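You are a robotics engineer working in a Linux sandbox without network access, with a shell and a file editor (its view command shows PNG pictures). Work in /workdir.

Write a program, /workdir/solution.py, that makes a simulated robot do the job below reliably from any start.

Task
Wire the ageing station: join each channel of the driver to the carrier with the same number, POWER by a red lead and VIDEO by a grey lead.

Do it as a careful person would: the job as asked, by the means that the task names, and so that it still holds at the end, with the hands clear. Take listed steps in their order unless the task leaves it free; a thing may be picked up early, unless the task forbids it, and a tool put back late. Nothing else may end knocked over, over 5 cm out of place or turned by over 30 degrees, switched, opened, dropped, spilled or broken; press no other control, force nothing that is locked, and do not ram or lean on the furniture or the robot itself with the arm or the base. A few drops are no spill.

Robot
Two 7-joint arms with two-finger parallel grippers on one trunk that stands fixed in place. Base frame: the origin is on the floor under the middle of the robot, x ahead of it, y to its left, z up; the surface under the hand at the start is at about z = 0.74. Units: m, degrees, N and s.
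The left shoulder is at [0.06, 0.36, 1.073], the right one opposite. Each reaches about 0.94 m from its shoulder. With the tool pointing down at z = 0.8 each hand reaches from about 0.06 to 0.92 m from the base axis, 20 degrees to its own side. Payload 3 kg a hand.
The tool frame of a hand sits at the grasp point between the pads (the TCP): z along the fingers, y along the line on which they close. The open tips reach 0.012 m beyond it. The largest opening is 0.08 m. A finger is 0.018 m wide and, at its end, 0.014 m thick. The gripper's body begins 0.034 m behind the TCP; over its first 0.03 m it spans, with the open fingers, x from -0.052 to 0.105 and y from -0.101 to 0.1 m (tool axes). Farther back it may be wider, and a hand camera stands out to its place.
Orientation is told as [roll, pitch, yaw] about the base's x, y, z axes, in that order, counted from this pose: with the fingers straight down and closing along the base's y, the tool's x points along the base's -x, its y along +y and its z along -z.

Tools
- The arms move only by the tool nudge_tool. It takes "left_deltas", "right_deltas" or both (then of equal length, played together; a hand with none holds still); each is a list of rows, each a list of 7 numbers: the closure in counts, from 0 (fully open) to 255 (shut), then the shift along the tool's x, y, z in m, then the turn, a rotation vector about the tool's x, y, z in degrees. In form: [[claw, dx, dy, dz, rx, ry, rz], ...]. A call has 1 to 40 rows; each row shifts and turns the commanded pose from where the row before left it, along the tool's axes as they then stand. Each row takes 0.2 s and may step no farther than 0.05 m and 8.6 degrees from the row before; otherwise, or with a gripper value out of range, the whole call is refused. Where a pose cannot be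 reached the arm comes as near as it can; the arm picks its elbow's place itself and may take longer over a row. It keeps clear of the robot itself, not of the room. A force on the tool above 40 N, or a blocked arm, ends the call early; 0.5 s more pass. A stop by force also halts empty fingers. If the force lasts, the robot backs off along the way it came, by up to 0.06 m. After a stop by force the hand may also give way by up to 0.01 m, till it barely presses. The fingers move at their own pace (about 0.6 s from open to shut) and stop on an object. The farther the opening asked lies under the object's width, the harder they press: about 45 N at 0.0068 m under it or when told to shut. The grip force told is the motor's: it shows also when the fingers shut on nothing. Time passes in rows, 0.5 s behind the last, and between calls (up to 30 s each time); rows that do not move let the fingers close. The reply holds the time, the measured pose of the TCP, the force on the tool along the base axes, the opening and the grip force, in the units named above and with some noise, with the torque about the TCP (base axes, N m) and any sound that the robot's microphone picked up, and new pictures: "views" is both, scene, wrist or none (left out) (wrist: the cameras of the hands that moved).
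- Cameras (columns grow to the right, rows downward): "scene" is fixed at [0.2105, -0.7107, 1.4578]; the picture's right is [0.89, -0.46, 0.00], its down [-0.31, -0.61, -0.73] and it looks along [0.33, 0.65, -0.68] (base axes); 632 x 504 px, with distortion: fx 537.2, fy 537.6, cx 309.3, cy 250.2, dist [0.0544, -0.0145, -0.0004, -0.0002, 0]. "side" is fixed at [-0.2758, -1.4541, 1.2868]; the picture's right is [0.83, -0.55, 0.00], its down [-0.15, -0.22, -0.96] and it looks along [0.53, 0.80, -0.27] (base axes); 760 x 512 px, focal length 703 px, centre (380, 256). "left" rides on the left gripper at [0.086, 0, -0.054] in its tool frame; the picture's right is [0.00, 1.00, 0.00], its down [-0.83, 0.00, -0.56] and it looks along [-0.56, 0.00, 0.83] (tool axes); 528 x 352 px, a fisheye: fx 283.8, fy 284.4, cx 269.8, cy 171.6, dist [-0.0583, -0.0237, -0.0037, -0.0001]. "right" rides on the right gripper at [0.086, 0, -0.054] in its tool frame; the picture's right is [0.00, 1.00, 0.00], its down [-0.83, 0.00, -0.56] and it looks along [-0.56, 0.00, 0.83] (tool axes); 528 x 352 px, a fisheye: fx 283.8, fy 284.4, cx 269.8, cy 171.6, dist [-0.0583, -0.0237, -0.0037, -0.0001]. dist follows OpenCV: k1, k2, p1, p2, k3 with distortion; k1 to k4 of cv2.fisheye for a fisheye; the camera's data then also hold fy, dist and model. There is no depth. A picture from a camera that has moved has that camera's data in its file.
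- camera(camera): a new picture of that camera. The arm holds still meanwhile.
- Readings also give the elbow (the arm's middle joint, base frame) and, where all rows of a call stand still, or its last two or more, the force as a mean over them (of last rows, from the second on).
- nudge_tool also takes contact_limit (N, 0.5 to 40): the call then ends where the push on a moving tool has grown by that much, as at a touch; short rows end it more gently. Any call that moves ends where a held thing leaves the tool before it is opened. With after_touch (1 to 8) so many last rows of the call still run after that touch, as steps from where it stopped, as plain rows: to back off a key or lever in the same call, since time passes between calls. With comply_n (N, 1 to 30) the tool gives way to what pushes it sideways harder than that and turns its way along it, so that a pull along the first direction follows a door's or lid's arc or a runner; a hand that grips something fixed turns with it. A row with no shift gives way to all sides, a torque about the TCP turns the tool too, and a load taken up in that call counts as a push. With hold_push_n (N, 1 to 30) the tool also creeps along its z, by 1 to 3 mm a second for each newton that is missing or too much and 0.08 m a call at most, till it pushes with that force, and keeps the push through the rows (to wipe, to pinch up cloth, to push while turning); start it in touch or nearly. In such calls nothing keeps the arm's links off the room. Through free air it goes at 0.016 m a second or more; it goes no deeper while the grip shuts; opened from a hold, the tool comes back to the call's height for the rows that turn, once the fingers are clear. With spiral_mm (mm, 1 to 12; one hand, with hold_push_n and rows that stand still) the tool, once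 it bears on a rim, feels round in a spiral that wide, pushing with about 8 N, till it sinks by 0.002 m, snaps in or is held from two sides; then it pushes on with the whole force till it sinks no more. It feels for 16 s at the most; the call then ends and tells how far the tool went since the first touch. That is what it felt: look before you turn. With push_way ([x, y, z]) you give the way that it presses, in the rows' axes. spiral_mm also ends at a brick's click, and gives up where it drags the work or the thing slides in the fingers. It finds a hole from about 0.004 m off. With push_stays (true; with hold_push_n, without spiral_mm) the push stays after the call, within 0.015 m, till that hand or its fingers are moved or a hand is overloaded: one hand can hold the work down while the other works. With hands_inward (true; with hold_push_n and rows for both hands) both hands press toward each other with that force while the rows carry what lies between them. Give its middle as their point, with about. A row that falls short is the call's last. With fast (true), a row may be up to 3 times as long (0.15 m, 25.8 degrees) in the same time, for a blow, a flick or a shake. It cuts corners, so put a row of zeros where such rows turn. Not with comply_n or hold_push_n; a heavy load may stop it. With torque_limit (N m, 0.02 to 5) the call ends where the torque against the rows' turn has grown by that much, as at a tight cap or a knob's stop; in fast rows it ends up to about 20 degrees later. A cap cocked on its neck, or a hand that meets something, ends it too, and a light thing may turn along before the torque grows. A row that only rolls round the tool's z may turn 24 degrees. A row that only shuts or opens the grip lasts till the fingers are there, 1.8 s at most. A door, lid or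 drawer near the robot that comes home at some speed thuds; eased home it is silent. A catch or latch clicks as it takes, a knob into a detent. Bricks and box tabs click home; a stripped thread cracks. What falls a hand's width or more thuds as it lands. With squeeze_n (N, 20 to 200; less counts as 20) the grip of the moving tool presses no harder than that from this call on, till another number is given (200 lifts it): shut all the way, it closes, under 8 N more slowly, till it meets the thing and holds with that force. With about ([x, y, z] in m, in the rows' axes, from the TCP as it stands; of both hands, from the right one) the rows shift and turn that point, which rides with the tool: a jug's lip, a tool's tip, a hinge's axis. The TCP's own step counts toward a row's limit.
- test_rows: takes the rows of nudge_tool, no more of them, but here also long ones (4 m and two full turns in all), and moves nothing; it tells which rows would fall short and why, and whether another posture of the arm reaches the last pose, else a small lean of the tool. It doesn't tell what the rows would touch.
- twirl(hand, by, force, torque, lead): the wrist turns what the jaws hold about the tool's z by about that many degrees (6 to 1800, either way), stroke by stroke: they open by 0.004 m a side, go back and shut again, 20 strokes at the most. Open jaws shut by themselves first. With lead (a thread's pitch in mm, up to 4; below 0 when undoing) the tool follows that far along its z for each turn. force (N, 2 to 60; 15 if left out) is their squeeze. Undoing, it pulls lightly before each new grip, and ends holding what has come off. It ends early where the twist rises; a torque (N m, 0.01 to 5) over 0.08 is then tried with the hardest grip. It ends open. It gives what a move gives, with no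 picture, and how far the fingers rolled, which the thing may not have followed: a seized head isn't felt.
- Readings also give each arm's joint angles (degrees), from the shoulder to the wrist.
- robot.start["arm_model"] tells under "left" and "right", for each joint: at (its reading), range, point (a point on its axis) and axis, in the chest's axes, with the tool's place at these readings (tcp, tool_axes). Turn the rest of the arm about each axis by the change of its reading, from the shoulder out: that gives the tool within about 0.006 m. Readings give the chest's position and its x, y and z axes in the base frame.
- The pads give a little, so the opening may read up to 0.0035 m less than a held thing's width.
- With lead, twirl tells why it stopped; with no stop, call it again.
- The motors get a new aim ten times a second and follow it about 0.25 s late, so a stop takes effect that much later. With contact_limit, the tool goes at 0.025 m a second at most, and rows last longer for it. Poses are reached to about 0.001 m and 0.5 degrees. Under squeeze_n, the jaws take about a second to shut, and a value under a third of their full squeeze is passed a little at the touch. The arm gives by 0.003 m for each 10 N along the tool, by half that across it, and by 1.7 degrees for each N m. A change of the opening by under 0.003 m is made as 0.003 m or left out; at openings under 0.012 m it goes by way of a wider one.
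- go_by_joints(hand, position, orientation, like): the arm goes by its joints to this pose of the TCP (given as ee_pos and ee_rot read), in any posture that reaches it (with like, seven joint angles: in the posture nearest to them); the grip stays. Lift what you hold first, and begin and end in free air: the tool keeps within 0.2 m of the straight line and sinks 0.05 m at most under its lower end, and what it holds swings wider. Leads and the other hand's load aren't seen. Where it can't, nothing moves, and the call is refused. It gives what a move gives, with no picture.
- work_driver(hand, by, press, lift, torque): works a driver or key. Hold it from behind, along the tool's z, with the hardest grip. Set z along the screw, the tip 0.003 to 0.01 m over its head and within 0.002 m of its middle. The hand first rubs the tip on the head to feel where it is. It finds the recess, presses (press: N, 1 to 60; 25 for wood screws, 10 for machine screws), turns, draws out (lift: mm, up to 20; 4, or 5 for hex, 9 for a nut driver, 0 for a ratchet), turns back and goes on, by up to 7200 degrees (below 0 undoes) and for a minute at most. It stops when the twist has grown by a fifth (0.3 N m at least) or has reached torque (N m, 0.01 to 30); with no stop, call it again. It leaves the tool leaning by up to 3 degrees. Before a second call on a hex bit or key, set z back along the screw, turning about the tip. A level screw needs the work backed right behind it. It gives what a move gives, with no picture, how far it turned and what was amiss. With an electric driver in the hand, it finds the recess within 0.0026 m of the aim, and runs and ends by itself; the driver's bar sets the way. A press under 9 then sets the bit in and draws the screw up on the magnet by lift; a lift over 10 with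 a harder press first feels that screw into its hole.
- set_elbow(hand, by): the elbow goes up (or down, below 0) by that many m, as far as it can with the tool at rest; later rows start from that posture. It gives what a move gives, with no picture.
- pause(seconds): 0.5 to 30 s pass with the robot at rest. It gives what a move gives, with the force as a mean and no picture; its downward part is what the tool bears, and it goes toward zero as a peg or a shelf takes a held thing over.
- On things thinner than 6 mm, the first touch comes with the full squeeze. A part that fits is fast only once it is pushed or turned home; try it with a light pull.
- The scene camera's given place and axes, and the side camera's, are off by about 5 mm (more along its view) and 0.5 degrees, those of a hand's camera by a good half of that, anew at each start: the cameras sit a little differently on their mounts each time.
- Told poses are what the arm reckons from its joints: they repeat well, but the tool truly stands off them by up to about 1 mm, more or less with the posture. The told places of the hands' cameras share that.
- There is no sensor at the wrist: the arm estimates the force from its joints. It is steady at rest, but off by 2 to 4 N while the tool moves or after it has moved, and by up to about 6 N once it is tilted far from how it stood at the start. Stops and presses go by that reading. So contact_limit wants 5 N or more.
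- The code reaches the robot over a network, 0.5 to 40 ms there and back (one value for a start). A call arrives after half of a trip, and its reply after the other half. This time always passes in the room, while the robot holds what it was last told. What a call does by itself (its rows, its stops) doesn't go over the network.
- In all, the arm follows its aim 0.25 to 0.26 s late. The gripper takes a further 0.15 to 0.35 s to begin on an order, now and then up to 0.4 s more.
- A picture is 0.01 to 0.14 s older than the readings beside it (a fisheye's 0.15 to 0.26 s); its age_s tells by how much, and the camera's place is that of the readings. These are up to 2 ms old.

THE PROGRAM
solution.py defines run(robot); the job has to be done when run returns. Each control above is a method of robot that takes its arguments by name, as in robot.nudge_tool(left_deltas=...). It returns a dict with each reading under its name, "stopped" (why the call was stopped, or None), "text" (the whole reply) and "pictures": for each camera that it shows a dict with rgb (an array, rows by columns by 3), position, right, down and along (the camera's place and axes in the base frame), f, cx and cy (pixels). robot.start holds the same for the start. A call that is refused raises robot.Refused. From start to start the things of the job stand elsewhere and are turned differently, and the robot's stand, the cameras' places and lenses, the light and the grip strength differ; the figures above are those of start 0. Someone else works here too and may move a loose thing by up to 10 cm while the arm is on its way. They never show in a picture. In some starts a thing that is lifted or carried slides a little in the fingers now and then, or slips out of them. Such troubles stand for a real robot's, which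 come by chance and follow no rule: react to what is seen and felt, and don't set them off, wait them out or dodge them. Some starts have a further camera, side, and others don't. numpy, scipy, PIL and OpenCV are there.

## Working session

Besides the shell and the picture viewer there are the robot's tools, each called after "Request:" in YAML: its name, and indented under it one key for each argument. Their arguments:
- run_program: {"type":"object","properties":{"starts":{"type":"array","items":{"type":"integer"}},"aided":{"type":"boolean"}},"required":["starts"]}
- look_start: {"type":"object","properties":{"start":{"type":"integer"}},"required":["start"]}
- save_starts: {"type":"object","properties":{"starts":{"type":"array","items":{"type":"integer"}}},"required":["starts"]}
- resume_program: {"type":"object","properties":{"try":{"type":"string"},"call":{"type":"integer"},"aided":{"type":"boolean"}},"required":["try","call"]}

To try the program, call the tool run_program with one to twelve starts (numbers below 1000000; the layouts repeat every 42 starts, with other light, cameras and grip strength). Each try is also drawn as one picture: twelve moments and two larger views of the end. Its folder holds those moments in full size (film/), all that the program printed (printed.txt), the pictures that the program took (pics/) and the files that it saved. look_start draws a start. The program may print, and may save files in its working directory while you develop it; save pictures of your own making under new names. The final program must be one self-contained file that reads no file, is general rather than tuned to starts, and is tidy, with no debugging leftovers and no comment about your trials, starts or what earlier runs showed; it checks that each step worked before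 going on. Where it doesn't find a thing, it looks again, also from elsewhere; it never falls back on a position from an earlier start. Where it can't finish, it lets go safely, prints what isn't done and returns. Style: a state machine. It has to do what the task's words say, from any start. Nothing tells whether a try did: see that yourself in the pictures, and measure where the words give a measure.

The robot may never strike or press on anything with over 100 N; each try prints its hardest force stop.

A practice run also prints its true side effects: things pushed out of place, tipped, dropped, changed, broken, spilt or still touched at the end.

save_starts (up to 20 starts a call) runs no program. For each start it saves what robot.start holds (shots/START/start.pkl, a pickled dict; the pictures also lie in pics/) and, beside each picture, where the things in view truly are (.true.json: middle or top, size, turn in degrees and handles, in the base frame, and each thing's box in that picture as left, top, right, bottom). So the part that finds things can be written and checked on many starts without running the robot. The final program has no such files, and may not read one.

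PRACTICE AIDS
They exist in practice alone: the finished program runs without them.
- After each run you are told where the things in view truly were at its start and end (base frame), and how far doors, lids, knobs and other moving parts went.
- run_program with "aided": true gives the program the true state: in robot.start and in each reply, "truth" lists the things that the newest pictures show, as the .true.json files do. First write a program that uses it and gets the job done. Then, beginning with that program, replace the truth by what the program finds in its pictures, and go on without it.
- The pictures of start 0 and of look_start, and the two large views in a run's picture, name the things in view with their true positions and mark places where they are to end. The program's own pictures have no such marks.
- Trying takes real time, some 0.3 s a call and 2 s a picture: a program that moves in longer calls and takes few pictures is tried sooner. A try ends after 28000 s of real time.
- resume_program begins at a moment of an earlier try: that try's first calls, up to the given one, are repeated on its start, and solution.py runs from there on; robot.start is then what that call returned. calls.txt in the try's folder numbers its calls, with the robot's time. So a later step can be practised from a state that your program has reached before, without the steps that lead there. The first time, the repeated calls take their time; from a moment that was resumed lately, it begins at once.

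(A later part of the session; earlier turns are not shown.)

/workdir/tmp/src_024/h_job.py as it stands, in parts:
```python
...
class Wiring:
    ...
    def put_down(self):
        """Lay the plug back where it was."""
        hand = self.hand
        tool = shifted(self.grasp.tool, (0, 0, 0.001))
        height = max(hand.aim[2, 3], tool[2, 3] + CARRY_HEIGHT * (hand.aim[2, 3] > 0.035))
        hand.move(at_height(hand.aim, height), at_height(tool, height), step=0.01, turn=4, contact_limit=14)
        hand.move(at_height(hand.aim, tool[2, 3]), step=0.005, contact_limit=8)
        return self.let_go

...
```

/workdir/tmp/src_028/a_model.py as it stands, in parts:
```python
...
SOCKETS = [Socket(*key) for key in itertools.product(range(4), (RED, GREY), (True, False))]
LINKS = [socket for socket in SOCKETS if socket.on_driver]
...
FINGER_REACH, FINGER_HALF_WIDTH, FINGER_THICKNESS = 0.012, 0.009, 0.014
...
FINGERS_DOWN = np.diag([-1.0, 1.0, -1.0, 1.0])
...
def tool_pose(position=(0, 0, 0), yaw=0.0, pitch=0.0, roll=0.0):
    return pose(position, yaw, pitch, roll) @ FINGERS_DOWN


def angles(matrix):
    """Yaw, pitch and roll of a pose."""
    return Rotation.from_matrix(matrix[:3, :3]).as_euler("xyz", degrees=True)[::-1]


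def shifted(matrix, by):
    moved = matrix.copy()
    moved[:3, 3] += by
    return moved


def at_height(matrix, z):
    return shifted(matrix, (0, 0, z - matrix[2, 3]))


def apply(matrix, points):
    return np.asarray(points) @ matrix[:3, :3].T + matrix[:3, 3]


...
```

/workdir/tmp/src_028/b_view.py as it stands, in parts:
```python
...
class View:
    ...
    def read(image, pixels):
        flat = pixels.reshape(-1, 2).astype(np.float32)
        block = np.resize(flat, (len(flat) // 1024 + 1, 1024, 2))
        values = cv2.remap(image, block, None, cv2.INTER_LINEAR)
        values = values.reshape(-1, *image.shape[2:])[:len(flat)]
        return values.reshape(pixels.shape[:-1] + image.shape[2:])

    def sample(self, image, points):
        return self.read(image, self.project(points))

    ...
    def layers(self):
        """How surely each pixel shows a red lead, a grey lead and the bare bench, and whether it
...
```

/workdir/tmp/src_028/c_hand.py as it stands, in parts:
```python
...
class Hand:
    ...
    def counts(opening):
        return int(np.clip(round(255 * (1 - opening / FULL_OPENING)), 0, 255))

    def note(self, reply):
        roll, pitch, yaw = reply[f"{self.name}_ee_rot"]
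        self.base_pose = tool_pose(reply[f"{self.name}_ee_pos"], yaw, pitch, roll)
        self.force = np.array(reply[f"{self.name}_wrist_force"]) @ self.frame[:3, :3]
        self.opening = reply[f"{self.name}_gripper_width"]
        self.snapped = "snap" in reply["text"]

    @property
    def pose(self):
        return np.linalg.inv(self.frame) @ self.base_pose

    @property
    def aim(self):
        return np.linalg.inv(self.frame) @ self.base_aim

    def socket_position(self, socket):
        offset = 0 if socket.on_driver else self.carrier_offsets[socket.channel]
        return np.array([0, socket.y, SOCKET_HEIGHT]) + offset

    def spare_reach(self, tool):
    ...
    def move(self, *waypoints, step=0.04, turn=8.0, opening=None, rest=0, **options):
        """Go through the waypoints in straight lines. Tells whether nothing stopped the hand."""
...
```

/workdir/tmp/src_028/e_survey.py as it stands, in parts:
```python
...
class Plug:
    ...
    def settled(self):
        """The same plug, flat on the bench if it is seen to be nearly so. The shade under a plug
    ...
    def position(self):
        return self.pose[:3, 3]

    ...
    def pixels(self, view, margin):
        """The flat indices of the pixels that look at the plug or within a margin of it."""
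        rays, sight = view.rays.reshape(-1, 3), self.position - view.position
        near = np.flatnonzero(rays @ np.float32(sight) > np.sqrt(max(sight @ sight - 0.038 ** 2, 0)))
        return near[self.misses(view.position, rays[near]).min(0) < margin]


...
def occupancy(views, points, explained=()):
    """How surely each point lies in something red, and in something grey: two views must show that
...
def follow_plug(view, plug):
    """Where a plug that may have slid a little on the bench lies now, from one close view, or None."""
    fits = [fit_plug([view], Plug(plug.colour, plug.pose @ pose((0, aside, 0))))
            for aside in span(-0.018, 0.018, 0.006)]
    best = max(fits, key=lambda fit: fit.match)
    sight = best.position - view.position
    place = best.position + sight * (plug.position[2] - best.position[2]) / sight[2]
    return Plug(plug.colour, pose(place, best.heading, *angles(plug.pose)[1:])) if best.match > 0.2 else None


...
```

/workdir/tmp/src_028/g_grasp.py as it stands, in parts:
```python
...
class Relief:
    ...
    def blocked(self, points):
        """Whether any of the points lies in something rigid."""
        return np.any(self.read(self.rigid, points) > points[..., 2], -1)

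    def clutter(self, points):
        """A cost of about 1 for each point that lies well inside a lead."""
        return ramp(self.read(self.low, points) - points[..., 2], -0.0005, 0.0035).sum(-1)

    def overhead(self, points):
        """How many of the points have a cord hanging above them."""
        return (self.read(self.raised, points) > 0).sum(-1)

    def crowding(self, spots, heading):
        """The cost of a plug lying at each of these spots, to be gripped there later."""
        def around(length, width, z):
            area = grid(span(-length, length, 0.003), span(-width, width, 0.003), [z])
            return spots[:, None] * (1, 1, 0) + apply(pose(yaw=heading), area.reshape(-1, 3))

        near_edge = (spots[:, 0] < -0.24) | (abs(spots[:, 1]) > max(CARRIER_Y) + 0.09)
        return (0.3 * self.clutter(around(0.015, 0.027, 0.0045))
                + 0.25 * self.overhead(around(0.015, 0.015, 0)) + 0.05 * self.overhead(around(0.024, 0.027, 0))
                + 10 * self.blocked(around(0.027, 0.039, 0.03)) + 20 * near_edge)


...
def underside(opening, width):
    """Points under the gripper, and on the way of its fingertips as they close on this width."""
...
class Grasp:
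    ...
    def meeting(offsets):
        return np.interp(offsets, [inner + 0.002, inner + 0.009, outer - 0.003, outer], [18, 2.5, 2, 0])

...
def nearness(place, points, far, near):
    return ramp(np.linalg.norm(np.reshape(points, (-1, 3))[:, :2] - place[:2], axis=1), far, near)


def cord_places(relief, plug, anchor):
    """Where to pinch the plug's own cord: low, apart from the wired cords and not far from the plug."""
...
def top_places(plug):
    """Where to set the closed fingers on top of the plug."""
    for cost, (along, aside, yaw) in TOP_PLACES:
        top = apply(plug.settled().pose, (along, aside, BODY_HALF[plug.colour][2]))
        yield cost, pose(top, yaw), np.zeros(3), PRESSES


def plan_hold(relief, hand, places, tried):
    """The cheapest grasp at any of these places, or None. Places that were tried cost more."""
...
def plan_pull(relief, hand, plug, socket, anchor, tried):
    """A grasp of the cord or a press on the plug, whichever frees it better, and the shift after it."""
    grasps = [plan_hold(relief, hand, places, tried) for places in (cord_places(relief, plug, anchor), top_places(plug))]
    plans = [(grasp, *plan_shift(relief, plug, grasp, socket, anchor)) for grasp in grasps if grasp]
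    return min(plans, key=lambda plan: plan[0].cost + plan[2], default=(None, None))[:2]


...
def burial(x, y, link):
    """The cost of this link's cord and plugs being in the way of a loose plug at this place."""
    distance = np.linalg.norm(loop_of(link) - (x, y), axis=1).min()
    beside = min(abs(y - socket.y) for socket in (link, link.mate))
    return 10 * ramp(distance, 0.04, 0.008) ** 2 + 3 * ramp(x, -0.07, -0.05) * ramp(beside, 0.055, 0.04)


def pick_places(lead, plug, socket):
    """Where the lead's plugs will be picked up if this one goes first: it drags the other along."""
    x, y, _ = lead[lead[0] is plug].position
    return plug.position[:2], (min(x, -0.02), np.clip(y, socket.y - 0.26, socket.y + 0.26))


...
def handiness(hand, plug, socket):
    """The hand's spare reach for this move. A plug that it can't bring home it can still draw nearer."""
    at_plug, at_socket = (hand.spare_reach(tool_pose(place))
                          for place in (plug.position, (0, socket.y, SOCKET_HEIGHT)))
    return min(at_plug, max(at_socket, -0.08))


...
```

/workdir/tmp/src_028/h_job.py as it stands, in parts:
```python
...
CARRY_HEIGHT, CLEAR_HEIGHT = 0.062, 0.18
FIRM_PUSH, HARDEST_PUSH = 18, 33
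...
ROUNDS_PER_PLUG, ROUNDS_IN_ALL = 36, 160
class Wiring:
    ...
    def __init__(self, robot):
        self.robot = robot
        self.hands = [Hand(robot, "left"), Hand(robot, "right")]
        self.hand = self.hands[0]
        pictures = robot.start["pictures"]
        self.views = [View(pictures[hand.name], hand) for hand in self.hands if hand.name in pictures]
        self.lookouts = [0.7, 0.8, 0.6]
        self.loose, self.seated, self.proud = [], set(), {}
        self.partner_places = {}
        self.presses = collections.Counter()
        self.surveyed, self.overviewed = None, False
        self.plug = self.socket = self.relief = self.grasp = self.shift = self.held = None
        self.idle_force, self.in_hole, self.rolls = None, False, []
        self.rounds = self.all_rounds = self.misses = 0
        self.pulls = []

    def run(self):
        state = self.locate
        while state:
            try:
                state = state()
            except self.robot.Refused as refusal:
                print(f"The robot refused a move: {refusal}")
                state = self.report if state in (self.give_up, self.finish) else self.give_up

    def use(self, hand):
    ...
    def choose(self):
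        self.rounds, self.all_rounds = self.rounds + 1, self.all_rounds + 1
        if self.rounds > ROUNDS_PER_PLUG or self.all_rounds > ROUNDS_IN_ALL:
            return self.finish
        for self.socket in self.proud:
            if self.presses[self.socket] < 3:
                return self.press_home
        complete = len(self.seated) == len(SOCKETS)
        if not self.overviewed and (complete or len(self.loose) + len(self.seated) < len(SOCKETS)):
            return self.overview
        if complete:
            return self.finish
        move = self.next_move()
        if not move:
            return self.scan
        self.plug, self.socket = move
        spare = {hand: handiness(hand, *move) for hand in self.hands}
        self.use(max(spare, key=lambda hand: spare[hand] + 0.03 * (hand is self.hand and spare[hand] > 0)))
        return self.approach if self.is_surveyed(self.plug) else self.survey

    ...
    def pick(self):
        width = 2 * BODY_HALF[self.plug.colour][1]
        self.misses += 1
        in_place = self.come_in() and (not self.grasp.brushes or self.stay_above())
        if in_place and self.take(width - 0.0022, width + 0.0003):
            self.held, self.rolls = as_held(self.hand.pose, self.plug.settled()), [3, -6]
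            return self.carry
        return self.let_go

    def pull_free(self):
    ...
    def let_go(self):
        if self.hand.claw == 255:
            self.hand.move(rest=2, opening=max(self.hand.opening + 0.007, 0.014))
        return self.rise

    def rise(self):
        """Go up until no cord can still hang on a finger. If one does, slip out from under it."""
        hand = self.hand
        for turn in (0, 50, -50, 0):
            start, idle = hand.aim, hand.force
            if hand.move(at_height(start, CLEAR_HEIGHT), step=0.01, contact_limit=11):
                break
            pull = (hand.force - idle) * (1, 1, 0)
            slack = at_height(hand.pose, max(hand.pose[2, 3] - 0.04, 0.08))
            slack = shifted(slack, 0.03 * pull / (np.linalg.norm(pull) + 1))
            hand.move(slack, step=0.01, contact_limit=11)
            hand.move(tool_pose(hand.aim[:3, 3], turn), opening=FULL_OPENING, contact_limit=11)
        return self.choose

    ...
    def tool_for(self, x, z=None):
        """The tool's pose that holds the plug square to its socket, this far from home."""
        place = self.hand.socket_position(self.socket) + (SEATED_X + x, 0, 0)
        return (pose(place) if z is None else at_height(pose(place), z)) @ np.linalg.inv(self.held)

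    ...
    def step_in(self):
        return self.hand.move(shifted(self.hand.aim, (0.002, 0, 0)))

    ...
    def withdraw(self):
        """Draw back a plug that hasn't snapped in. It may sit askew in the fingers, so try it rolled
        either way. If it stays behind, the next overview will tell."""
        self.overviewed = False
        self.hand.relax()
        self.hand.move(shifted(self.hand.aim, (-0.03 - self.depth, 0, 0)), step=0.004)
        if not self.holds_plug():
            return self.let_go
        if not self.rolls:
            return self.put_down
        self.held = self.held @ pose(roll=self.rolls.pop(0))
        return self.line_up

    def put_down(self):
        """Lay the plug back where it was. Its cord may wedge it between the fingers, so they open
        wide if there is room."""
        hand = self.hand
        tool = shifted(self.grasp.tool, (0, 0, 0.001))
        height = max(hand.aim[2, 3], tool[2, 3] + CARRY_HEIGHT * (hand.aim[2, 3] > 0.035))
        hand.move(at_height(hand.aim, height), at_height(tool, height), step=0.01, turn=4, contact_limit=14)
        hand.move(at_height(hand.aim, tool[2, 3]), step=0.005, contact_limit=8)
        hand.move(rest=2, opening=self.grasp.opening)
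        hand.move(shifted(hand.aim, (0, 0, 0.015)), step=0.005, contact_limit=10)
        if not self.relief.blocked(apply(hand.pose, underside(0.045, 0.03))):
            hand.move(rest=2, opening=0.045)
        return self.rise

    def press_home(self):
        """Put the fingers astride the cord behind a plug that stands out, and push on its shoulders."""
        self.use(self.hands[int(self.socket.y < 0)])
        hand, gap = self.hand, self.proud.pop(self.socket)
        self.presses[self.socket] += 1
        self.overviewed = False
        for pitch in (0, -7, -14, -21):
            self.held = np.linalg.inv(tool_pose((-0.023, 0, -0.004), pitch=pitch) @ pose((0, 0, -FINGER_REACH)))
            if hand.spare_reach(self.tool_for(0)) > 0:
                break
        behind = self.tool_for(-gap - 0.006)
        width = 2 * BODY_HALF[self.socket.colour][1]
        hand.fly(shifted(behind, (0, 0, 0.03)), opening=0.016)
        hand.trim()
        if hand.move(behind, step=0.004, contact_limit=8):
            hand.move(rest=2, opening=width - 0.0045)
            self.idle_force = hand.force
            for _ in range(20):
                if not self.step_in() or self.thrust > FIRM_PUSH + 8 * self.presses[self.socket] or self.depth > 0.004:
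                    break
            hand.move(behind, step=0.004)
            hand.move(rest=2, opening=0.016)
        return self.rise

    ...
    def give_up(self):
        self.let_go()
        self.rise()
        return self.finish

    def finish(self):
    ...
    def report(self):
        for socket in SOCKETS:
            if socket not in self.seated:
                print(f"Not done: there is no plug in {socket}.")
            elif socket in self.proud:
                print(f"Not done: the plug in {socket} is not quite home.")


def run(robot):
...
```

View /workdir/tmp/m.png

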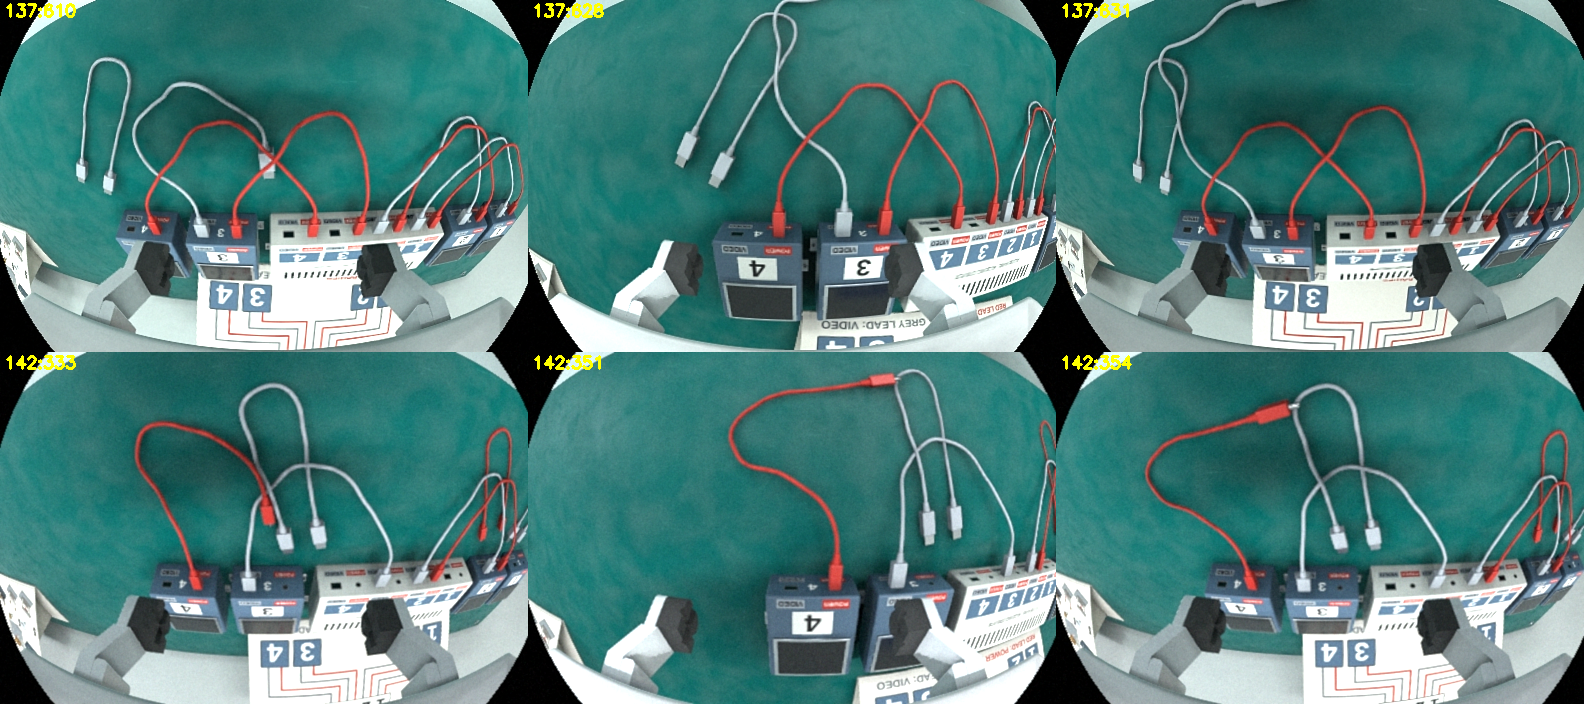

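```bash
cd /workdir; python3 - <<'E'
def sub(f,a,b):
    s=open(f).read(); assert s.count(a)==1,(f,a,s.count(a)); open(f,'w').write(s.replace(a,b))
f='src/h_job.py'
sub(f,'''        if self.hand.claw == 255:
            self.hand.move(rest=2, opening=max(self.hand.opening + 0.007, 0.014))
        return self.rise
''','''        if not self.hand.is_shut:
            return self.rise
        self.hand.move(rest=2, opening=max(self.hand.opening + 0.007, 0.014))
        return self.spread if self.hand.aim[2, 3] < 0.03 else self.rise

    def spread(self):
        """A cord or a plug can stay wedged between the pads: just above the bench, open them as wide
        as there is room."""
        hand = self.hand
        hand.move(shifted(hand.aim, (0, 0, 0.012)), step=0.005, contact_limit=10)
        for opening in (0.05, 0.04, 0.03):
            if not self.relief.blocked(apply(hand.pose, underside(opening, 0.02))):
                hand.move(rest=2, opening=opening)
                break
        return self.rise
''')
sub(f,'''        """Lay the plug back where it was. Its cord may wedge it between the fingers, so they open
        wide if there is room."""''','''        """Lay the plug back where it was."""''')
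sub(f,'''        hand.move(rest=2, opening=self.grasp.opening)
        hand.move(shifted(hand.aim, (0, 0, 0.015)), step=0.005, contact_limit=10)
        if not self.relief.blocked(apply(hand.pose, underside(0.045, 0.03))):
            hand.move(rest=2, opening=0.045)
        return self.rise
''','''        return self.let_go
''')
sub(f,"self.plug.settled()), [3, -6]","self.plug.settled()), [0, 4, -4]")
sub(f,'''        """Draw back a plug that hasn't snapped in. It may sit askew in the fingers, so try it rolled
        either way. If it stays behind, the next overview will tell."""''','''        """Draw back a plug that hasn't snapped in. It may sit askew in the fingers, so try it with
        another roll. If it stays behind, the next overview will tell."""''')
sub(f,"self.held @ pose(roll=self.rolls.pop(0))","self.held @ pose(roll=self.rolls.pop(0) - angles(FINGERS_DOWN @ self.held)[2])")
sub('src/c_hand.py','''    def socket_position(self''','''    @property
    def is_shut(self):
        return self.claw == self.counts(0)

    def socket_position(self''')
E
awk 'length>108 {print FILENAME":"FNR": "$0}' src/[a-y]_*.py
```

```text
src/e_survey.py:162:     *colours, bench, telling = sum(view.layers.reshape(-1, 4)[plug.pixels(view, 0)].sum(0) for view in views)
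src/e_survey.py:233:     return Plug(plug.colour, pose(place, best.heading, *angles(plug.pose)[1:])) if best.match > 0.2 else None
src/f_cord.py:8:     red, grey, bench, telling = np.moveaxis([view.sample(view.soft_layers, points) for view in views], -1, 0)
src/g_grasp.py:22:             inside = np.all((self.ground > np.subtract(low, 0.003)) & (self.ground < np.add(high, 0.003)), -1)
src/g_grasp.py:34:         solid = occupancy(views, self.ground[:, :, None] + np.outer(levels, (0, 0, 1)), [target, *others]) > 0.5
src/g_grasp.py:43:                 self.raised[row, column] = max(self.raised[row, column].item(), place[2] * (place[2] > 0.007))
src/g_grasp.py:87:                 + 0.25 * self.overhead(around(0.015, 0.015, 0)) + 0.05 * self.overhead(around(0.024, 0.027, 0))
src/g_grasp.py:156:     cords = np.where(high, meeting(abs(at_entry)) + 2.5 * (pushed / 0.026) ** 2, meeting(abs(offsets) + 0.005))
src/g_grasp.py:229:         cost = 0.2 * index + 500 * max(z - 0.01, 0) + 18 * nearness(path[index], wired, 0.013, 0.006).max(initial=0)
src/g_grasp.py:264:     shifts = np.array([apply(pose(yaw=back + turn), (length, 0, 0)) for length, turn in zip(lengths, turns)])
src/g_grasp.py:266:     spots = plug.position + towed * (1 - np.linalg.norm(tether) / np.linalg.norm(towed, axis=1, keepdims=True))
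src/g_grasp.py:281:     grasps = [plan_hold(relief, hand, places, tried) for places in (cord_places(relief, plug, anchor), top_places(plug))]
src/g_grasp.py:331:     stretch = sum(np.interp(max(handiness(hand, *move) for hand in hands), [-0.08, -0.06, -0.015], [50, 5, 0])
src/g_grasp.py:353:     buried = {(lead, link, other): sum(burial(*place, other) for place in pick_places(lead, *move[lead, link][1:]))
src/h_job.py:129:                 apart = np.linalg.norm(second.position - self.partner_places.get(first.socket, first.position))
src/h_job.py:265:         self.grasp, self.shift = plan_pull(self.relief, self.hand, self.plug, self.socket, anchor, self.pulls[-4:])
src/h_job.py:361:         way += [lifted, shifted(lifted, (min(ahead[0, 3] - lifted[0, 3], 0), 0, 0)), ahead, self.tool_for(-0.03)]
src/h_job.py:453:             self.held = np.linalg.inv(tool_pose((-0.023, 0, -0.004), pitch=pitch) @ pose((0, 0, -FINGER_REACH)))
src/h_job.py:464:                 if not self.step_in() or self.thrust > FIRM_PUSH + 8 * self.presses[self.socket] or self.depth > 0.004:
```

```bash
cd /workdir; python3 - <<'E'
def sub(f,a,b):
    s=open(f).read(); assert s.count(a)==1,(f,a,s.count(a)); open(f,'w').write(s.replace(a,b))
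f='src/e_survey.py'
sub(f,'''    *colours, bench, telling = sum(view.layers.reshape(-1, 4)[plug.pixels(view, 0)].sum(0) for view in views)
''','''    *colours, bench, telling = sum(view.layers.reshape(-1, 4)[plug.pixels(view, 0)].sum(0)
                                   for view in views)
''')
sub(f,'''    sight = best.position - view.position
    place = best.position + sight * (plug.position[2] - best.position[2]) / sight[2]
    return Plug(plug.colour, pose(place, best.heading, *angles(plug.pose)[1:])) if best.match > 0.2 else None
''','''    if best.match <= 0.2:
        return None
    sight = best.position - view.position
    place = best.position + sight * (plug.position[2] - best.position[2]) / sight[2]
    return Plug(plug.colour, pose(place, best.heading, *angles(plug.pose)[1:]))
''')
sub('src/f_cord.py','''    red, grey, bench, telling = np.moveaxis([view.sample(view.soft_layers, points) for view in views], -1, 0)
''','''    samples = [view.sample(view.soft_layers, points) for view in views]
    red, grey, bench, telling = np.moveaxis(samples, -1, 0)
''')
f='src/g_grasp.py'
sub(f,'''            inside = np.all((self.ground > np.subtract(low, 0.003)) & (self.ground < np.add(high, 0.003)), -1)
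''','''            inside = np.all((self.ground + 0.003 > low) & (self.ground - 0.003 < high), -1)
''')
sub(f,'''        solid = occupancy(views, self.ground[:, :, None] + np.outer(levels, (0, 0, 1)), [target, *others]) > 0.5
''','''        voxels = self.ground[:, :, None] + np.outer(levels, (0, 0, 1))
        solid = occupancy(views, voxels, [target, *others]) > 0.5
''')
sub(f,'''                self.raised[row, column] = max(self.raised[row, column].item(), place[2] * (place[2] > 0.007))
''','''                if place[2] > 0.007:
                    self.raised[row, column] = np.maximum(self.raised[row, column], place[2])
''')
sub(f,'''        return (0.3 * self.clutter(around(0.015, 0.027, 0.0045))
                + 0.25 * self.overhead(around(0.015, 0.015, 0)) + 0.05 * self.overhead(around(0.024, 0.027, 0))
''','''        return (0.3 * self.clutter(around(0.015, 0.027, 0.0045))
                + 0.25 * self.overhead(around(0.015, 0.015, 0))
                + 0.05 * self.overhead(around(0.024, 0.027, 0))
''')
sub(f,'''    cords = np.where(high, meeting(abs(at_entry)) + 2.5 * (pushed / 0.026) ** 2, meeting(abs(offsets) + 0.005))
''','''    sweeping = meeting(abs(at_entry)) + 2.5 * (pushed / 0.026) ** 2
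    cords = np.where(high, sweeping, meeting(abs(offsets) + 0.005))
''')
sub(f,'''        cost = 0.2 * index + 500 * max(z - 0.01, 0) + 18 * nearness(path[index], wired, 0.013, 0.006).max(initial=0)
''','''        crossed = nearness(path[index], wired, 0.013, 0.006).max(initial=0)
        cost = 0.2 * index + 500 * max(z - 0.01, 0) + 18 * crossed
''')
sub(f,'''    shifts = np.array([apply(pose(yaw=back + turn), (length, 0, 0)) for length, turn in zip(lengths, turns)])
    towed = tether + shifts
    spots = plug.position + towed * (1 - np.linalg.norm(tether) / np.linalg.norm(towed, axis=1, keepdims=True))
''','''    shifts = lengths[:, None] * [pose(yaw=back + turn)[:3, 0] for turn in turns]
    towed = tether + shifts
    trailing = np.linalg.norm(tether) / np.linalg.norm(towed, axis=1, keepdims=True)
    spots = plug.position + towed * (1 - trailing)
''')
sub(f,'''    grasps = [plan_hold(relief, hand, places, tried) for places in (cord_places(relief, plug, anchor), top_places(plug))]
''','''    grasps = [plan_hold(relief, hand, places, tried)
              for places in (cord_places(relief, plug, anchor), top_places(plug))]
''')
sub(f,'''    stretch = sum(np.interp(max(handiness(hand, *move) for hand in hands), [-0.08, -0.06, -0.015], [50, 5, 0])
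                  for move in moves)
''','''    spare = [max(handiness(hand, *move) for hand in hands) for move in moves]
    stretch = np.interp(spare, [-0.08, -0.06, -0.015], [50, 5, 0]).sum()
''')
sub(f,'''    buried = {(lead, link, other): sum(burial(*place, other) for place in pick_places(lead, *move[lead, link][1:]))
              for lead, link in move for other in LINKS}
''','''    places = {(lead, link): pick_places(lead, *move[lead, link][1:]) for lead, link in move}
    buried = {(lead, link, other): sum(burial(*place, other) for place in places[lead, link])
              for lead, link in move for other in LINKS}
''')
f='src/h_job.py'
sub(f,'''                apart = np.linalg.norm(second.position - self.partner_places.get(first.socket, first.position))
''','''                last_seen = self.partner_places.get(first.socket, first.position)
                apart = np.linalg.norm(second.position - last_seen)
''')
sub(f,'''        self.grasp, self.shift = plan_pull(self.relief, self.hand, self.plug, self.socket, anchor, self.pulls[-4:])
''','''        tried = self.pulls[-4:]
        self.grasp, self.shift = plan_pull(self.relief, self.hand, self.plug, self.socket, anchor, tried)
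''')
sub(f,'''        way += [lifted, shifted(lifted, (min(ahead[0, 3] - lifted[0, 3], 0), 0, 0)), ahead, self.tool_for(-0.03)]
''','''        drawn_back = shifted(lifted, (min(ahead[0, 3] - lifted[0, 3], 0), 0, 0))
        way += [lifted, drawn_back, ahead, self.tool_for(-0.03)]
''')
sub(f,'''            self.held = np.linalg.inv(tool_pose((-0.023, 0, -0.004), pitch=pitch) @ pose((0, 0, -FINGER_REACH)))
''','''            astride = tool_pose((-0.023, 0, -0.004), pitch=pitch) @ pose((0, 0, -FINGER_REACH))
            self.held = np.linalg.inv(astride)
''')
sub(f,'''            self.idle_force = hand.force
            for _ in range(20):
                if not self.step_in() or self.thrust > FIRM_PUSH + 8 * self.presses[self.socket] or self.depth > 0.004:
''','''            self.idle_force, firm = hand.force, FIRM_PUSH + 8 * self.presses[self.socket]
            for _ in range(20):
                if not self.step_in() or self.thrust > firm or self.depth > 0.004:
''')
# giving up
sub(f,'''            except self.robot.Refused as refusal:
                print(f"The robot refused a move: {refusal}")
                state = self.report if state in (self.give_up, self.finish) else self.give_up
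''','''            except (self.robot.Refused, ValueError) as error:
                print(f"The step {state.__name__} failed: {error}")
                state = self.report if self.giving_up else self.give_up
''')
sub(f,'''        self.let_go()
        self.rise()
        return self.finish
''','''        self.giving_up = True
        return self.put_down if self.hand.is_shut and self.grasp else self.rise
''')
sub(f,"        if self.rounds > ROUNDS_PER_PLUG or","        if self.giving_up or self.rounds > ROUNDS_PER_PLUG or")
sub(f,"if hand.move(at_height(start, CLEAR_HEIGHT), step","if hand.move(at_height(start, max(start[2, 3], CLEAR_HEIGHT)), step")
sub(f,'''        self.lookouts = [0.7, 0.8, 0.6]
        self.loose, self.seated, self.proud = [], set(), {}
        self.partner_places = {}
        self.presses = collections.Counter()
        self.surveyed, self.overviewed = None, False
        self.plug = self.socket = self.relief = self.grasp = self.shift = self.held = None
        self.idle_force, self.in_hole, self.rolls = None, False, []
        self.rounds = self.all_rounds = self.misses = 0
        self.pulls = []
''','''        self.lookouts = [0.7, 0.8, 0.6]
        # What is known: loose plugs, filled sockets, and by how much the plugs in some stand out.
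        self.loose, self.seated, self.proud = [], set(), {}
        self.partner_places = {}
        self.surveyed, self.overviewed = None, False
        # The step in hand; `held` is the plug's pose in the tool frame.
        self.plug = self.socket = self.relief = self.grasp = self.shift = self.held = None
        self.idle_force, self.in_hole, self.rolls = None, False, []
        # What has been attempted.
        self.rounds = self.all_rounds = self.misses = 0
        self.pulls, self.presses = [], collections.Counter()
        self.giving_up = False
''')
sub(f,'''                print(f"Not done: the plug in {socket} is not quite home.")
''','''                print(f"Not done: the plug in {socket} is not quite home.")
        print(f"{len(self.seated) - len(self.proud)} of {len(SOCKETS)} plugs are home.")
''')
E
awk 'length>108 {print FILENAME":"FNR": "$0}' src/[a-y]_*.py; cat src/[a-y]_*.py > tmp/final.py; python3 - <<'E'
import ast,re,collections
src=open('/workdir/tmp/final.py').read(); t=ast.parse(src)
names=set()
for n in ast.walk(t):
    if isinstance(n,(ast.FunctionDef,ast.ClassDef)): names.add(n.name)
    if isinstance(n,ast.Name) and isinstance(n.ctx,ast.Store): names.add(n.id)
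    if isinstance(n,ast.Attribute) and isinstance(n.ctx,ast.Store): names.add(n.attr)
    if isinstance(n,ast.alias): names.add(n.asname or n.name)
    if isinstance(n,ast.arg): names.add(n.arg)
print([n for n in names if len(re.findall(r'\b'+n+r'\b',src))<2])
for f in ast.walk(t):
    if isinstance(f,ast.FunctionDef):
        st={n.id for n in ast.walk(f) if isinstance(n,ast.Name) and isinstance(n.ctx,ast.Store)}|{a.arg for a in f.args.args}
        ld={n.id for n in ast.walk(f) if isinstance(n,ast.Name) and isinstance(n.ctx,ast.Load)}
        if st-ld-{'_','self'}: print(f.name,st-ld-{'_','self'})
L=src.split('\n')
for i,l in enumerate(L):
    if l.startswith('# ----'):
        b=0
        while i-1-b>=0 and not L[i-1-b]: b+=1
        print(i+1,b,l[66:])
print(re.findall(r'\n\n\n\n+',src), len(L))
E
```

```text
['__str__']
17 1  the things of the job
64 1  the robot
89 2  geometry
144 2  pictures
249 1  the hands
378 2  finding the boxes
481 3  finding plugs and cords
793 2  planning a grasp
1011 2  planning to move a plug
1083 2  planning the order
1169 2  the job
['\n\n\n\n'] 1665
```

```bash
cd /workdir; ls; ls src tmp | head -100; cat build.sh; wc -l src/*
```

```text
build.sh
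pics
runs
shots
solution.py
src
start0
tmp
src:
a_model.py
b_view.py
c_hand.py
d_rig.py
e_survey.py
f_cord.py
g_grasp.py
h_job.py
z_dev.py

tmp:
ba.py
ba0.pkl
base.py
brief.sh
calls.py
cam.py
cases.py
dev.py
ends.py
final.py
forces.py
getviews.py
h1.py
h2.py
ins.py
layouts.pkl
layouts.py
logviews.py
loops.pkl
m.png
m1.png
m2.png
m3.png
mont.py
multi.py
o1.txt
o2.txt
pairs.py
pic.py
replay.py
resume.py
s.py
slide.py
src_014
src_018
src_024
src_028
t1.py
t10.py
t11.py
t12.py
t13.py
t14.py
t15.py
t16.py
t17.py
t18.py
t19.py
t2.py
t20.py
t21.py
t22.py
t23.py
t24.py
t25.py
t26.py
t27.py
t28.py
t3.py
t30.py
t31.py
t4.py
t5.py
t6.py
t7.py
t8.py
t9.py
v1.py
v2.py
views.pkl
x.py
x_roll.py
cat src/[a-z]_*.py > solution.py
  142 src/a_model.py
  105 src/b_view.py
  129 src/c_hand.py
  102 src/d_rig.py
  249 src/e_survey.py
   63 src/f_cord.py
  376 src/g_grasp.py
  498 src/h_job.py
   66 src/z_dev.py
 1730 total
```

```bash
cd /workdir; cat src/a_model.py src/b_view.py src/c_hand.py
```

```text
"""Wire the ageing station: driver channel n to carrier n, POWER in red and VIDEO in grey.

The hand cameras find the row of boxes and are calibrated on its sockets. After that all
geometry is in the rig frame: its origin lies on the bench under the middle of the driver's
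front, x runs into the sockets, y to the left and z up. Lengths are in m, angles in degrees.
"""
import collections
import functools
import itertools
from dataclasses import dataclass, replace

import cv2
import numpy as np
from scipy import ndimage, optimize
from scipy.spatial.transform import Rotation

# ---------------------------------------------------------------- the things of the job

COLOURS = RED, GREY = "red", "grey"
BENCH_HEIGHT = 0.74
SOCKET_HEIGHT = 0.036
BOX_HEIGHT, BOX_DEPTH = 0.054, 0.11
SCREEN_HEIGHT, SCREEN_SETBACK = 0.058, 0.05
DRIVER_HALF_WIDTH, CARRIER_HALF_WIDTH = 0.126, 0.046
CARRIER_Y = (0.302, 0.192, -0.192, -0.302)
CHANNEL_Y = (0.09, 0.03, -0.03, -0.09)

# A plug's frame sits in the middle of its body, with x toward the tip.
BODY_HALF = {RED: np.array([0.014, 0.006, 0.006]), GREY: np.array([0.014, 0.008, 0.006])}
TIP_HALF = {RED: np.array([0.00475, 0.00275, 0.00275]), GREY: np.array([0.006, 0.00625, 0.004])}
BOOT_END = 0.024
SEATED_X = -0.014
CORD_LENGTH, CORD_RADIUS = 0.33, 0.002
CELL = 0.001


@dataclass(frozen=True)
class Socket:
    channel: int
    colour: str
    on_driver: bool

    @property
    def y(self):
        centre, half_gap = (CHANNEL_Y, 0.015) if self.on_driver else (CARRIER_Y, 0.022)
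        return centre[self.channel] + (half_gap if self.colour == RED else -half_gap)

    @property
    def mate(self):
        return Socket(self.channel, self.colour, not self.on_driver)

    def __str__(self):
        box = "driver channel" if self.on_driver else "carrier"
        return f"{box} {self.channel + 1} {'POWER' if self.colour == RED else 'VIDEO'}"


SOCKETS = [Socket(*key) for key in itertools.product(range(4), (RED, GREY), (True, False))]
LINKS = [socket for socket in SOCKETS if socket.on_driver]
BOXES = ([((0, -DRIVER_HALF_WIDTH, 0), (BOX_DEPTH, DRIVER_HALF_WIDTH, BOX_HEIGHT))]
         + [((setback, y - CARRIER_HALF_WIDTH, 0), (BOX_DEPTH, y + CARRIER_HALF_WIDTH, top))
            for y in CARRIER_Y
            for setback, top in ((0, BOX_HEIGHT), (SCREEN_SETBACK, SCREEN_HEIGHT))])

# ---------------------------------------------------------------- the robot

FULL_OPENING = 0.08
FINGER_REACH, FINGER_HALF_WIDTH, FINGER_THICKNESS = 0.012, 0.009, 0.014
CAMERA_IN_TOOL = np.array([0.086, 0.0, -0.054])
CAMERA_LEAN = 34.0
CAMERA_BOX = (0.075, -0.016, -0.07), (0.1, 0.016, -0.047)
WRIST_BEHIND_TCP, WRIST_REACH = 0.207, 0.785
FINGERS_DOWN = np.diag([-1.0, 1.0, -1.0, 1.0])


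def gripper_boxes(opening):
    """The two pads, the fingers above them, the palm and the camera, in the tool frame."""
    boxes = []
    for half, inner, outer, top, bottom in ((FINGER_HALF_WIDTH, 0, FINGER_THICKNESS, -0.005, FINGER_REACH),
                                            (0.0105, 0.003, 0.021, -0.015, -0.005),
                                            (0.0105, 0.003, 0.027, -0.034, -0.013)):
        for side in (1, -1):
            low, high = sorted(side * (opening / 2 + np.array([inner, outer])))
            boxes.append(((-half, low, top), (half, high, bottom)))
    return boxes + [((-0.016, -0.101, -0.06), (0.016, 0.101, -0.034)),
                    ((-0.022, -0.101, -0.06), (0.022, 0.101, -0.042)),
                    ((-0.052, -0.03, -0.07), (-0.028, 0.03, -0.043))]


# ---------------------------------------------------------------- geometry

def pose(position=(0, 0, 0), yaw=0.0, pitch=0.0, roll=0.0):
    matrix = np.eye(4)
    matrix[:3, :3] = Rotation.from_euler("xyz", [roll, pitch, yaw], degrees=True).as_matrix()
    matrix[:3, 3] = position
    return matrix


def tool_pose(position=(0, 0, 0), yaw=0.0, pitch=0.0, roll=0.0):
    return pose(position, yaw, pitch, roll) @ FINGERS_DOWN


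def angles(matrix):
    """Yaw, pitch and roll of a pose."""
    return Rotation.from_matrix(matrix[:3, :3]).as_euler("xyz", degrees=True)[::-1]


def shifted(matrix, by):
    moved = matrix.copy()
    moved[:3, 3] += by
    return moved


def at_height(matrix, z):
    return shifted(matrix, (0, 0, z - matrix[2, 3]))


def apply(matrix, points):
    return np.asarray(points) @ matrix[:3, :3].T + matrix[:3, 3]


def separation(a, b):
    """Distance and angle between two poses."""
    turn = Rotation.from_matrix(a[:3, :3].T @ b[:3, :3]).magnitude()
    return np.linalg.norm(a[:3, 3] - b[:3, 3]), np.degrees(turn)


def span(low, high, step):
    return np.linspace(low, high, round((high - low) / step) + 1)


def grid(*axes):
    """All points with a coordinate from each axis; axes of one value are dropped."""
    return np.squeeze(np.stack(np.meshgrid(*axes, indexing="ij", copy=False), -1))


def corners(low, high):
    return np.array(list(itertools.product(*zip(low, high))), float)


def ramp(value, zero, one):
    return np.clip((value - zero) / (one - zero), 0, 1)


# ---------------------------------------------------------------- pictures

@functools.lru_cache(maxsize=4)
def fisheye_rays(shape, fx, fy, cx, cy, dist):
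    """The unit ray of each pixel, in the camera's axes."""
    rows, columns = np.indices(shape)
    x, y = (columns - cx) / fx, (rows - cy) / fy
    radius = np.hypot(x, y) + 1e-9
    table = np.linspace(0, 1.3, 400)
    angle = np.interp(radius, table * np.polyval([*dist[::-1], 1], table ** 2), table)
    scale = np.sin(angle) / radius
    return np.stack([x * scale, y * scale, np.cos(angle)], -1).astype(np.float32)


def disc(radius):
    return cv2.getStructuringElement(cv2.MORPH_ELLIPSE, (2 * radius + 1, 2 * radius + 1))


class View:
    """A hand camera's picture, with the camera's pose in the rig frame."""

    FIELD = 0.95

    def __init__(self, picture, hand):
        self.rgb = picture["rgb"].astype(np.float32)
        self.focal = np.array([picture["f"], picture["fy"]])
        self.centre = np.array([picture["cx"], picture["cy"]])
        self.dist = tuple(picture["dist"])
        self.told = np.eye(4)
        axes = np.transpose([picture["right"], picture["down"], picture["along"]])
        self.told[:3, :3] = Rotation.from_matrix(axes).as_matrix()
        self.told[:3, 3] = picture["position"]
        self.opening = hand.opening
        self.tool = hand.pose
        self.place(hand.frame, hand.mount)

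    def place(self, frame, mount):
        self.pose = np.linalg.inv(frame) @ self.told @ mount
        self.position = self.pose[:3, 3]

    def project(self, points):
        """Column and row of each point; far outside the picture if the lens doesn't see it."""
        local = (np.asarray(points) - self.position) @ self.pose[:3, :3]
        radius = np.hypot(local[..., 0], local[..., 1]) + 1e-9
        angle = np.arctan2(radius, local[..., 2])
        scale = angle * np.polyval([*self.dist[::-1], 1], angle ** 2) / radius
        pixels = local[..., :2] * scale[..., None] * self.focal + self.centre
        return np.where(angle[..., None] < self.FIELD, pixels, -1e3)

    @staticmethod
    def read(image, pixels):
        flat = pixels.reshape(-1, 2).astype(np.float32)
        block = np.resize(flat, (len(flat) // 1024 + 1, 1024, 2))
        values = cv2.remap(image, block, None, cv2.INTER_LINEAR)
        values = values.reshape(-1, *image.shape[2:])[:len(flat)]
        return values.reshape(pixels.shape[:-1] + image.shape[2:])

    def sample(self, image, points):
        return self.read(image, self.project(points))

    def shows(self, points):
        pixels = self.project(points)
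        return np.all((pixels >= 0) & (pixels <= np.subtract(self.rgb.shape[1::-1], 1)))

    def rays(self):
        local = fisheye_rays(self.rgb.shape[:2], *self.focal, *self.centre, self.dist)
        return local @ self.pose[:3, :3].T.astype(np.float32)

    def covered_by(self, boxes, frame=np.eye(4), margin=0.002):
        """The pixels that look at any of these boxes, each given by two corners in a frame."""
        slopes = 1 / (np.moveaxis(self.rays @ np.float32(frame[:3, :3]), -1, 0).copy() + 1e-7)
        origin = apply(np.linalg.inv(frame), self.position)
        covered = False
        for low, high in boxes:
            first = np.float32(low - origin - margin)[:, None, None] * slopes
            second = np.float32(high - origin + margin)[:, None, None] * slopes
            enter, leave = np.minimum(first, second).max(0), np.maximum(first, second).min(0)
            covered = covered | ((enter < leave) & (leave > 0))
        return covered

    def warmth(self):
        """About -0.45 on the green bench, 0 on grey and 0.45 on red."""
        smooth = cv2.GaussianBlur(self.rgb, (0, 0), 0.5)
        return (smooth[..., 0] - smooth[..., 1]) / (smooth[..., 0] + smooth[..., 1] + 2)

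    def layers(self):
        """How surely each pixel shows a red lead, a grey lead and the bare bench, and whether it
        tells at all: the boxes, the gripper and the floor beyond the bench don't."""
        hidden = (self.covered_by(BOXES) | self.covered_by(gripper_boxes(self.opening), self.tool)
                  | (self.rays @ self.pose[:3, 2] < np.cos(self.FIELD)))
        red, solid = ramp(self.warmth, 0.05, 0.3), ramp(self.warmth, -0.27, -0.08)
        floor = cv2.morphologyEx(np.uint8((solid > 0.5) | hidden), cv2.MORPH_OPEN, disc(24))
        telling = ~hidden & ~cv2.dilate(floor & ~hidden, disc(2)).astype(bool)
        bench_light = np.median(self.rgb[telling & (solid < 0.5), 0])
        solid = solid * ramp(self.rgb[..., 0], bench_light, 2 * bench_light)
        grey = np.minimum(solid, 1 - cv2.dilate(red, disc(2)))
        return np.float32(np.dstack([red, grey, 1 - solid, telling]) * telling[..., None])

    def soft_layers(self):
        return cv2.GaussianBlur(self.layers, (0, 0), 1.0)

# ---------------------------------------------------------------- the hands

class Hand:
    """One arm. It takes and tells poses in the rig frame, as its own camera has measured it."""

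    def __init__(self, robot, name):
        self.robot, self.name = robot, name
        self.side = 1 if name == "left" else -1
        self.forget_rig()
        self.note(robot.start)
        self.base_aim = self.base_pose
        self.claw = self.counts(self.opening)
        chest = np.array(robot.start["chest position"])
        self.shoulder = chest + robot.start["arm_model"][name]["point"][1]
        self.home = tool_pose(self.shoulder + (0.36, 0.16 * self.side, -0.02))

    def forget_rig(self):
        self.frame = pose((0, 0, BENCH_HEIGHT))
        self.mount = np.eye(4)
        self.carrier_offsets = np.zeros((4, 3))

    @staticmethod
    def counts(opening):
        return int(np.clip(round(255 * (1 - opening / FULL_OPENING)), 0, 255))

    def note(self, reply):
        roll, pitch, yaw = reply[f"{self.name}_ee_rot"]
        self.base_pose = tool_pose(reply[f"{self.name}_ee_pos"], yaw, pitch, roll)
        self.force = np.array(reply[f"{self.name}_wrist_force"]) @ self.frame[:3, :3]
        self.opening = reply[f"{self.name}_gripper_width"]
        self.snapped = "snap" in reply["text"]

    @property
    def pose(self):
        return np.linalg.inv(self.frame) @ self.base_pose

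    @property
    def aim(self):
        return np.linalg.inv(self.frame) @ self.base_aim

    @property
    def is_shut(self):
        return self.claw == self.counts(0)

    def socket_position(self, socket):
        offset = 0 if socket.on_driver else self.carrier_offsets[socket.channel]
        return np.array([0, socket.y, SOCKET_HEIGHT]) + offset

    def spare_reach(self, tool):
        """How much farther the arm could stretch at this pose of the tool."""
        wrist = apply(self.frame @ tool, (0, 0, -WRIST_BEHIND_TCP))
        return WRIST_REACH - np.linalg.norm(wrist - self.shoulder)

    def move(self, *waypoints, step=0.04, turn=8.0, opening=None, rest=0, **options):
        """Go through the waypoints in straight lines. Tells whether nothing stopped the hand."""
        if opening is not None:
            self.claw = self.counts(opening)
        path = [self.base_aim]
        for waypoint in waypoints:
            start, goal = path[-1], self.frame @ waypoint
            distance, angle = separation(start, goal)
            count = int(np.ceil(max(distance / step, angle / turn, 1e-6) - 1e-9))
            spin = Rotation.from_matrix(start[:3, :3].T @ goal[:3, :3]).as_rotvec()
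            for share in np.arange(1, count + 1) / count:
                between = shifted(start, share * (goal - start)[:3, 3])
                between[:3, :3] = start[:3, :3] @ Rotation.from_rotvec(share * spin).as_matrix()
                path.append(between)
        path += path[-1:] * rest
        return all(self.play(path[i:i + 41], options) for i in range(0, len(path) - 1, 40))

    def play(self, path, options):
        rows = []
        for before, after in zip(path, path[1:]):
            delta = np.linalg.inv(before) @ after
            spin = Rotation.from_matrix(delta[:3, :3]).as_rotvec(degrees=True)
            rows.append([self.claw, *map(float, delta[:3, 3]), *map(float, spin)])
        reply = self.robot.nudge_tool(**{f"{self.name}_deltas": rows}, **options)
        self.note(reply)
        self.base_aim = self.base_pose if reply["stopped"] else path[-1]
        return not reply["stopped"]

    def trim(self):
        """Count the next move from where the hand is, so that it makes up for the arm's error."""
        self.base_aim = self.base_pose

    def relax(self):
        """Stop pressing on whatever the hand bears on."""
        self.move(self.pose, rest=1)

    def travel(self, *waypoints, tolerance=0.003, **options):
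        """Move through free air and make sure that the hand has arrived."""
        for _ in range(3):
            if not self.move(*waypoints, **options):
                return False
            distance, angle = separation(self.pose, waypoints[-1])
            if distance < tolerance and angle < 1.5:
                return True
            self.trim()
            waypoints = waypoints[-1:]
        return False

    def fly(self, goal, **options):
        """Go to a pose by a way that stays above the boxes and the leads."""
        height = max(0.11, min(self.aim[2, 3], goal[2, 3]))
        way = [at_height(end, height) for end in (self.aim, goal) if end[2, 3] < height]
        return self.travel(*way, goal, **options)

    def park(self):
        if separation(self.base_pose, self.home)[0] > 0.01:
            self.fly(np.linalg.inv(self.frame) @ self.home, tolerance=0.01)

    def look(self):
        """A picture, once the arm has been still for longer than the picture is old."""
        self.note(self.robot.pause(seconds=0.6))
        return View(self.robot.camera(camera=self.name)["pictures"][self.name], self)

    def look_at(self, target, distance, tilt, lead=0.0, yaw=0.0, roll=0.0):
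        """Look at a point along a line tilted from the vertical, with the camera's axis a further
        `lead` ahead. Where the arm is too short for that, the line is tilted more."""
        for tilt in np.arange(tilt, 66, 3.0):
            sight = pose(yaw=yaw, pitch=-tilt)[:3, 2]
            goal = tool_pose(target + distance * sight, yaw, CAMERA_LEAN - tilt - lead, roll)
            goal = goal @ pose(-CAMERA_IN_TOOL)
            if self.spare_reach(goal) > 0:
                self.fly(goal, opening=FULL_OPENING)
                return self.look()
        return None
```

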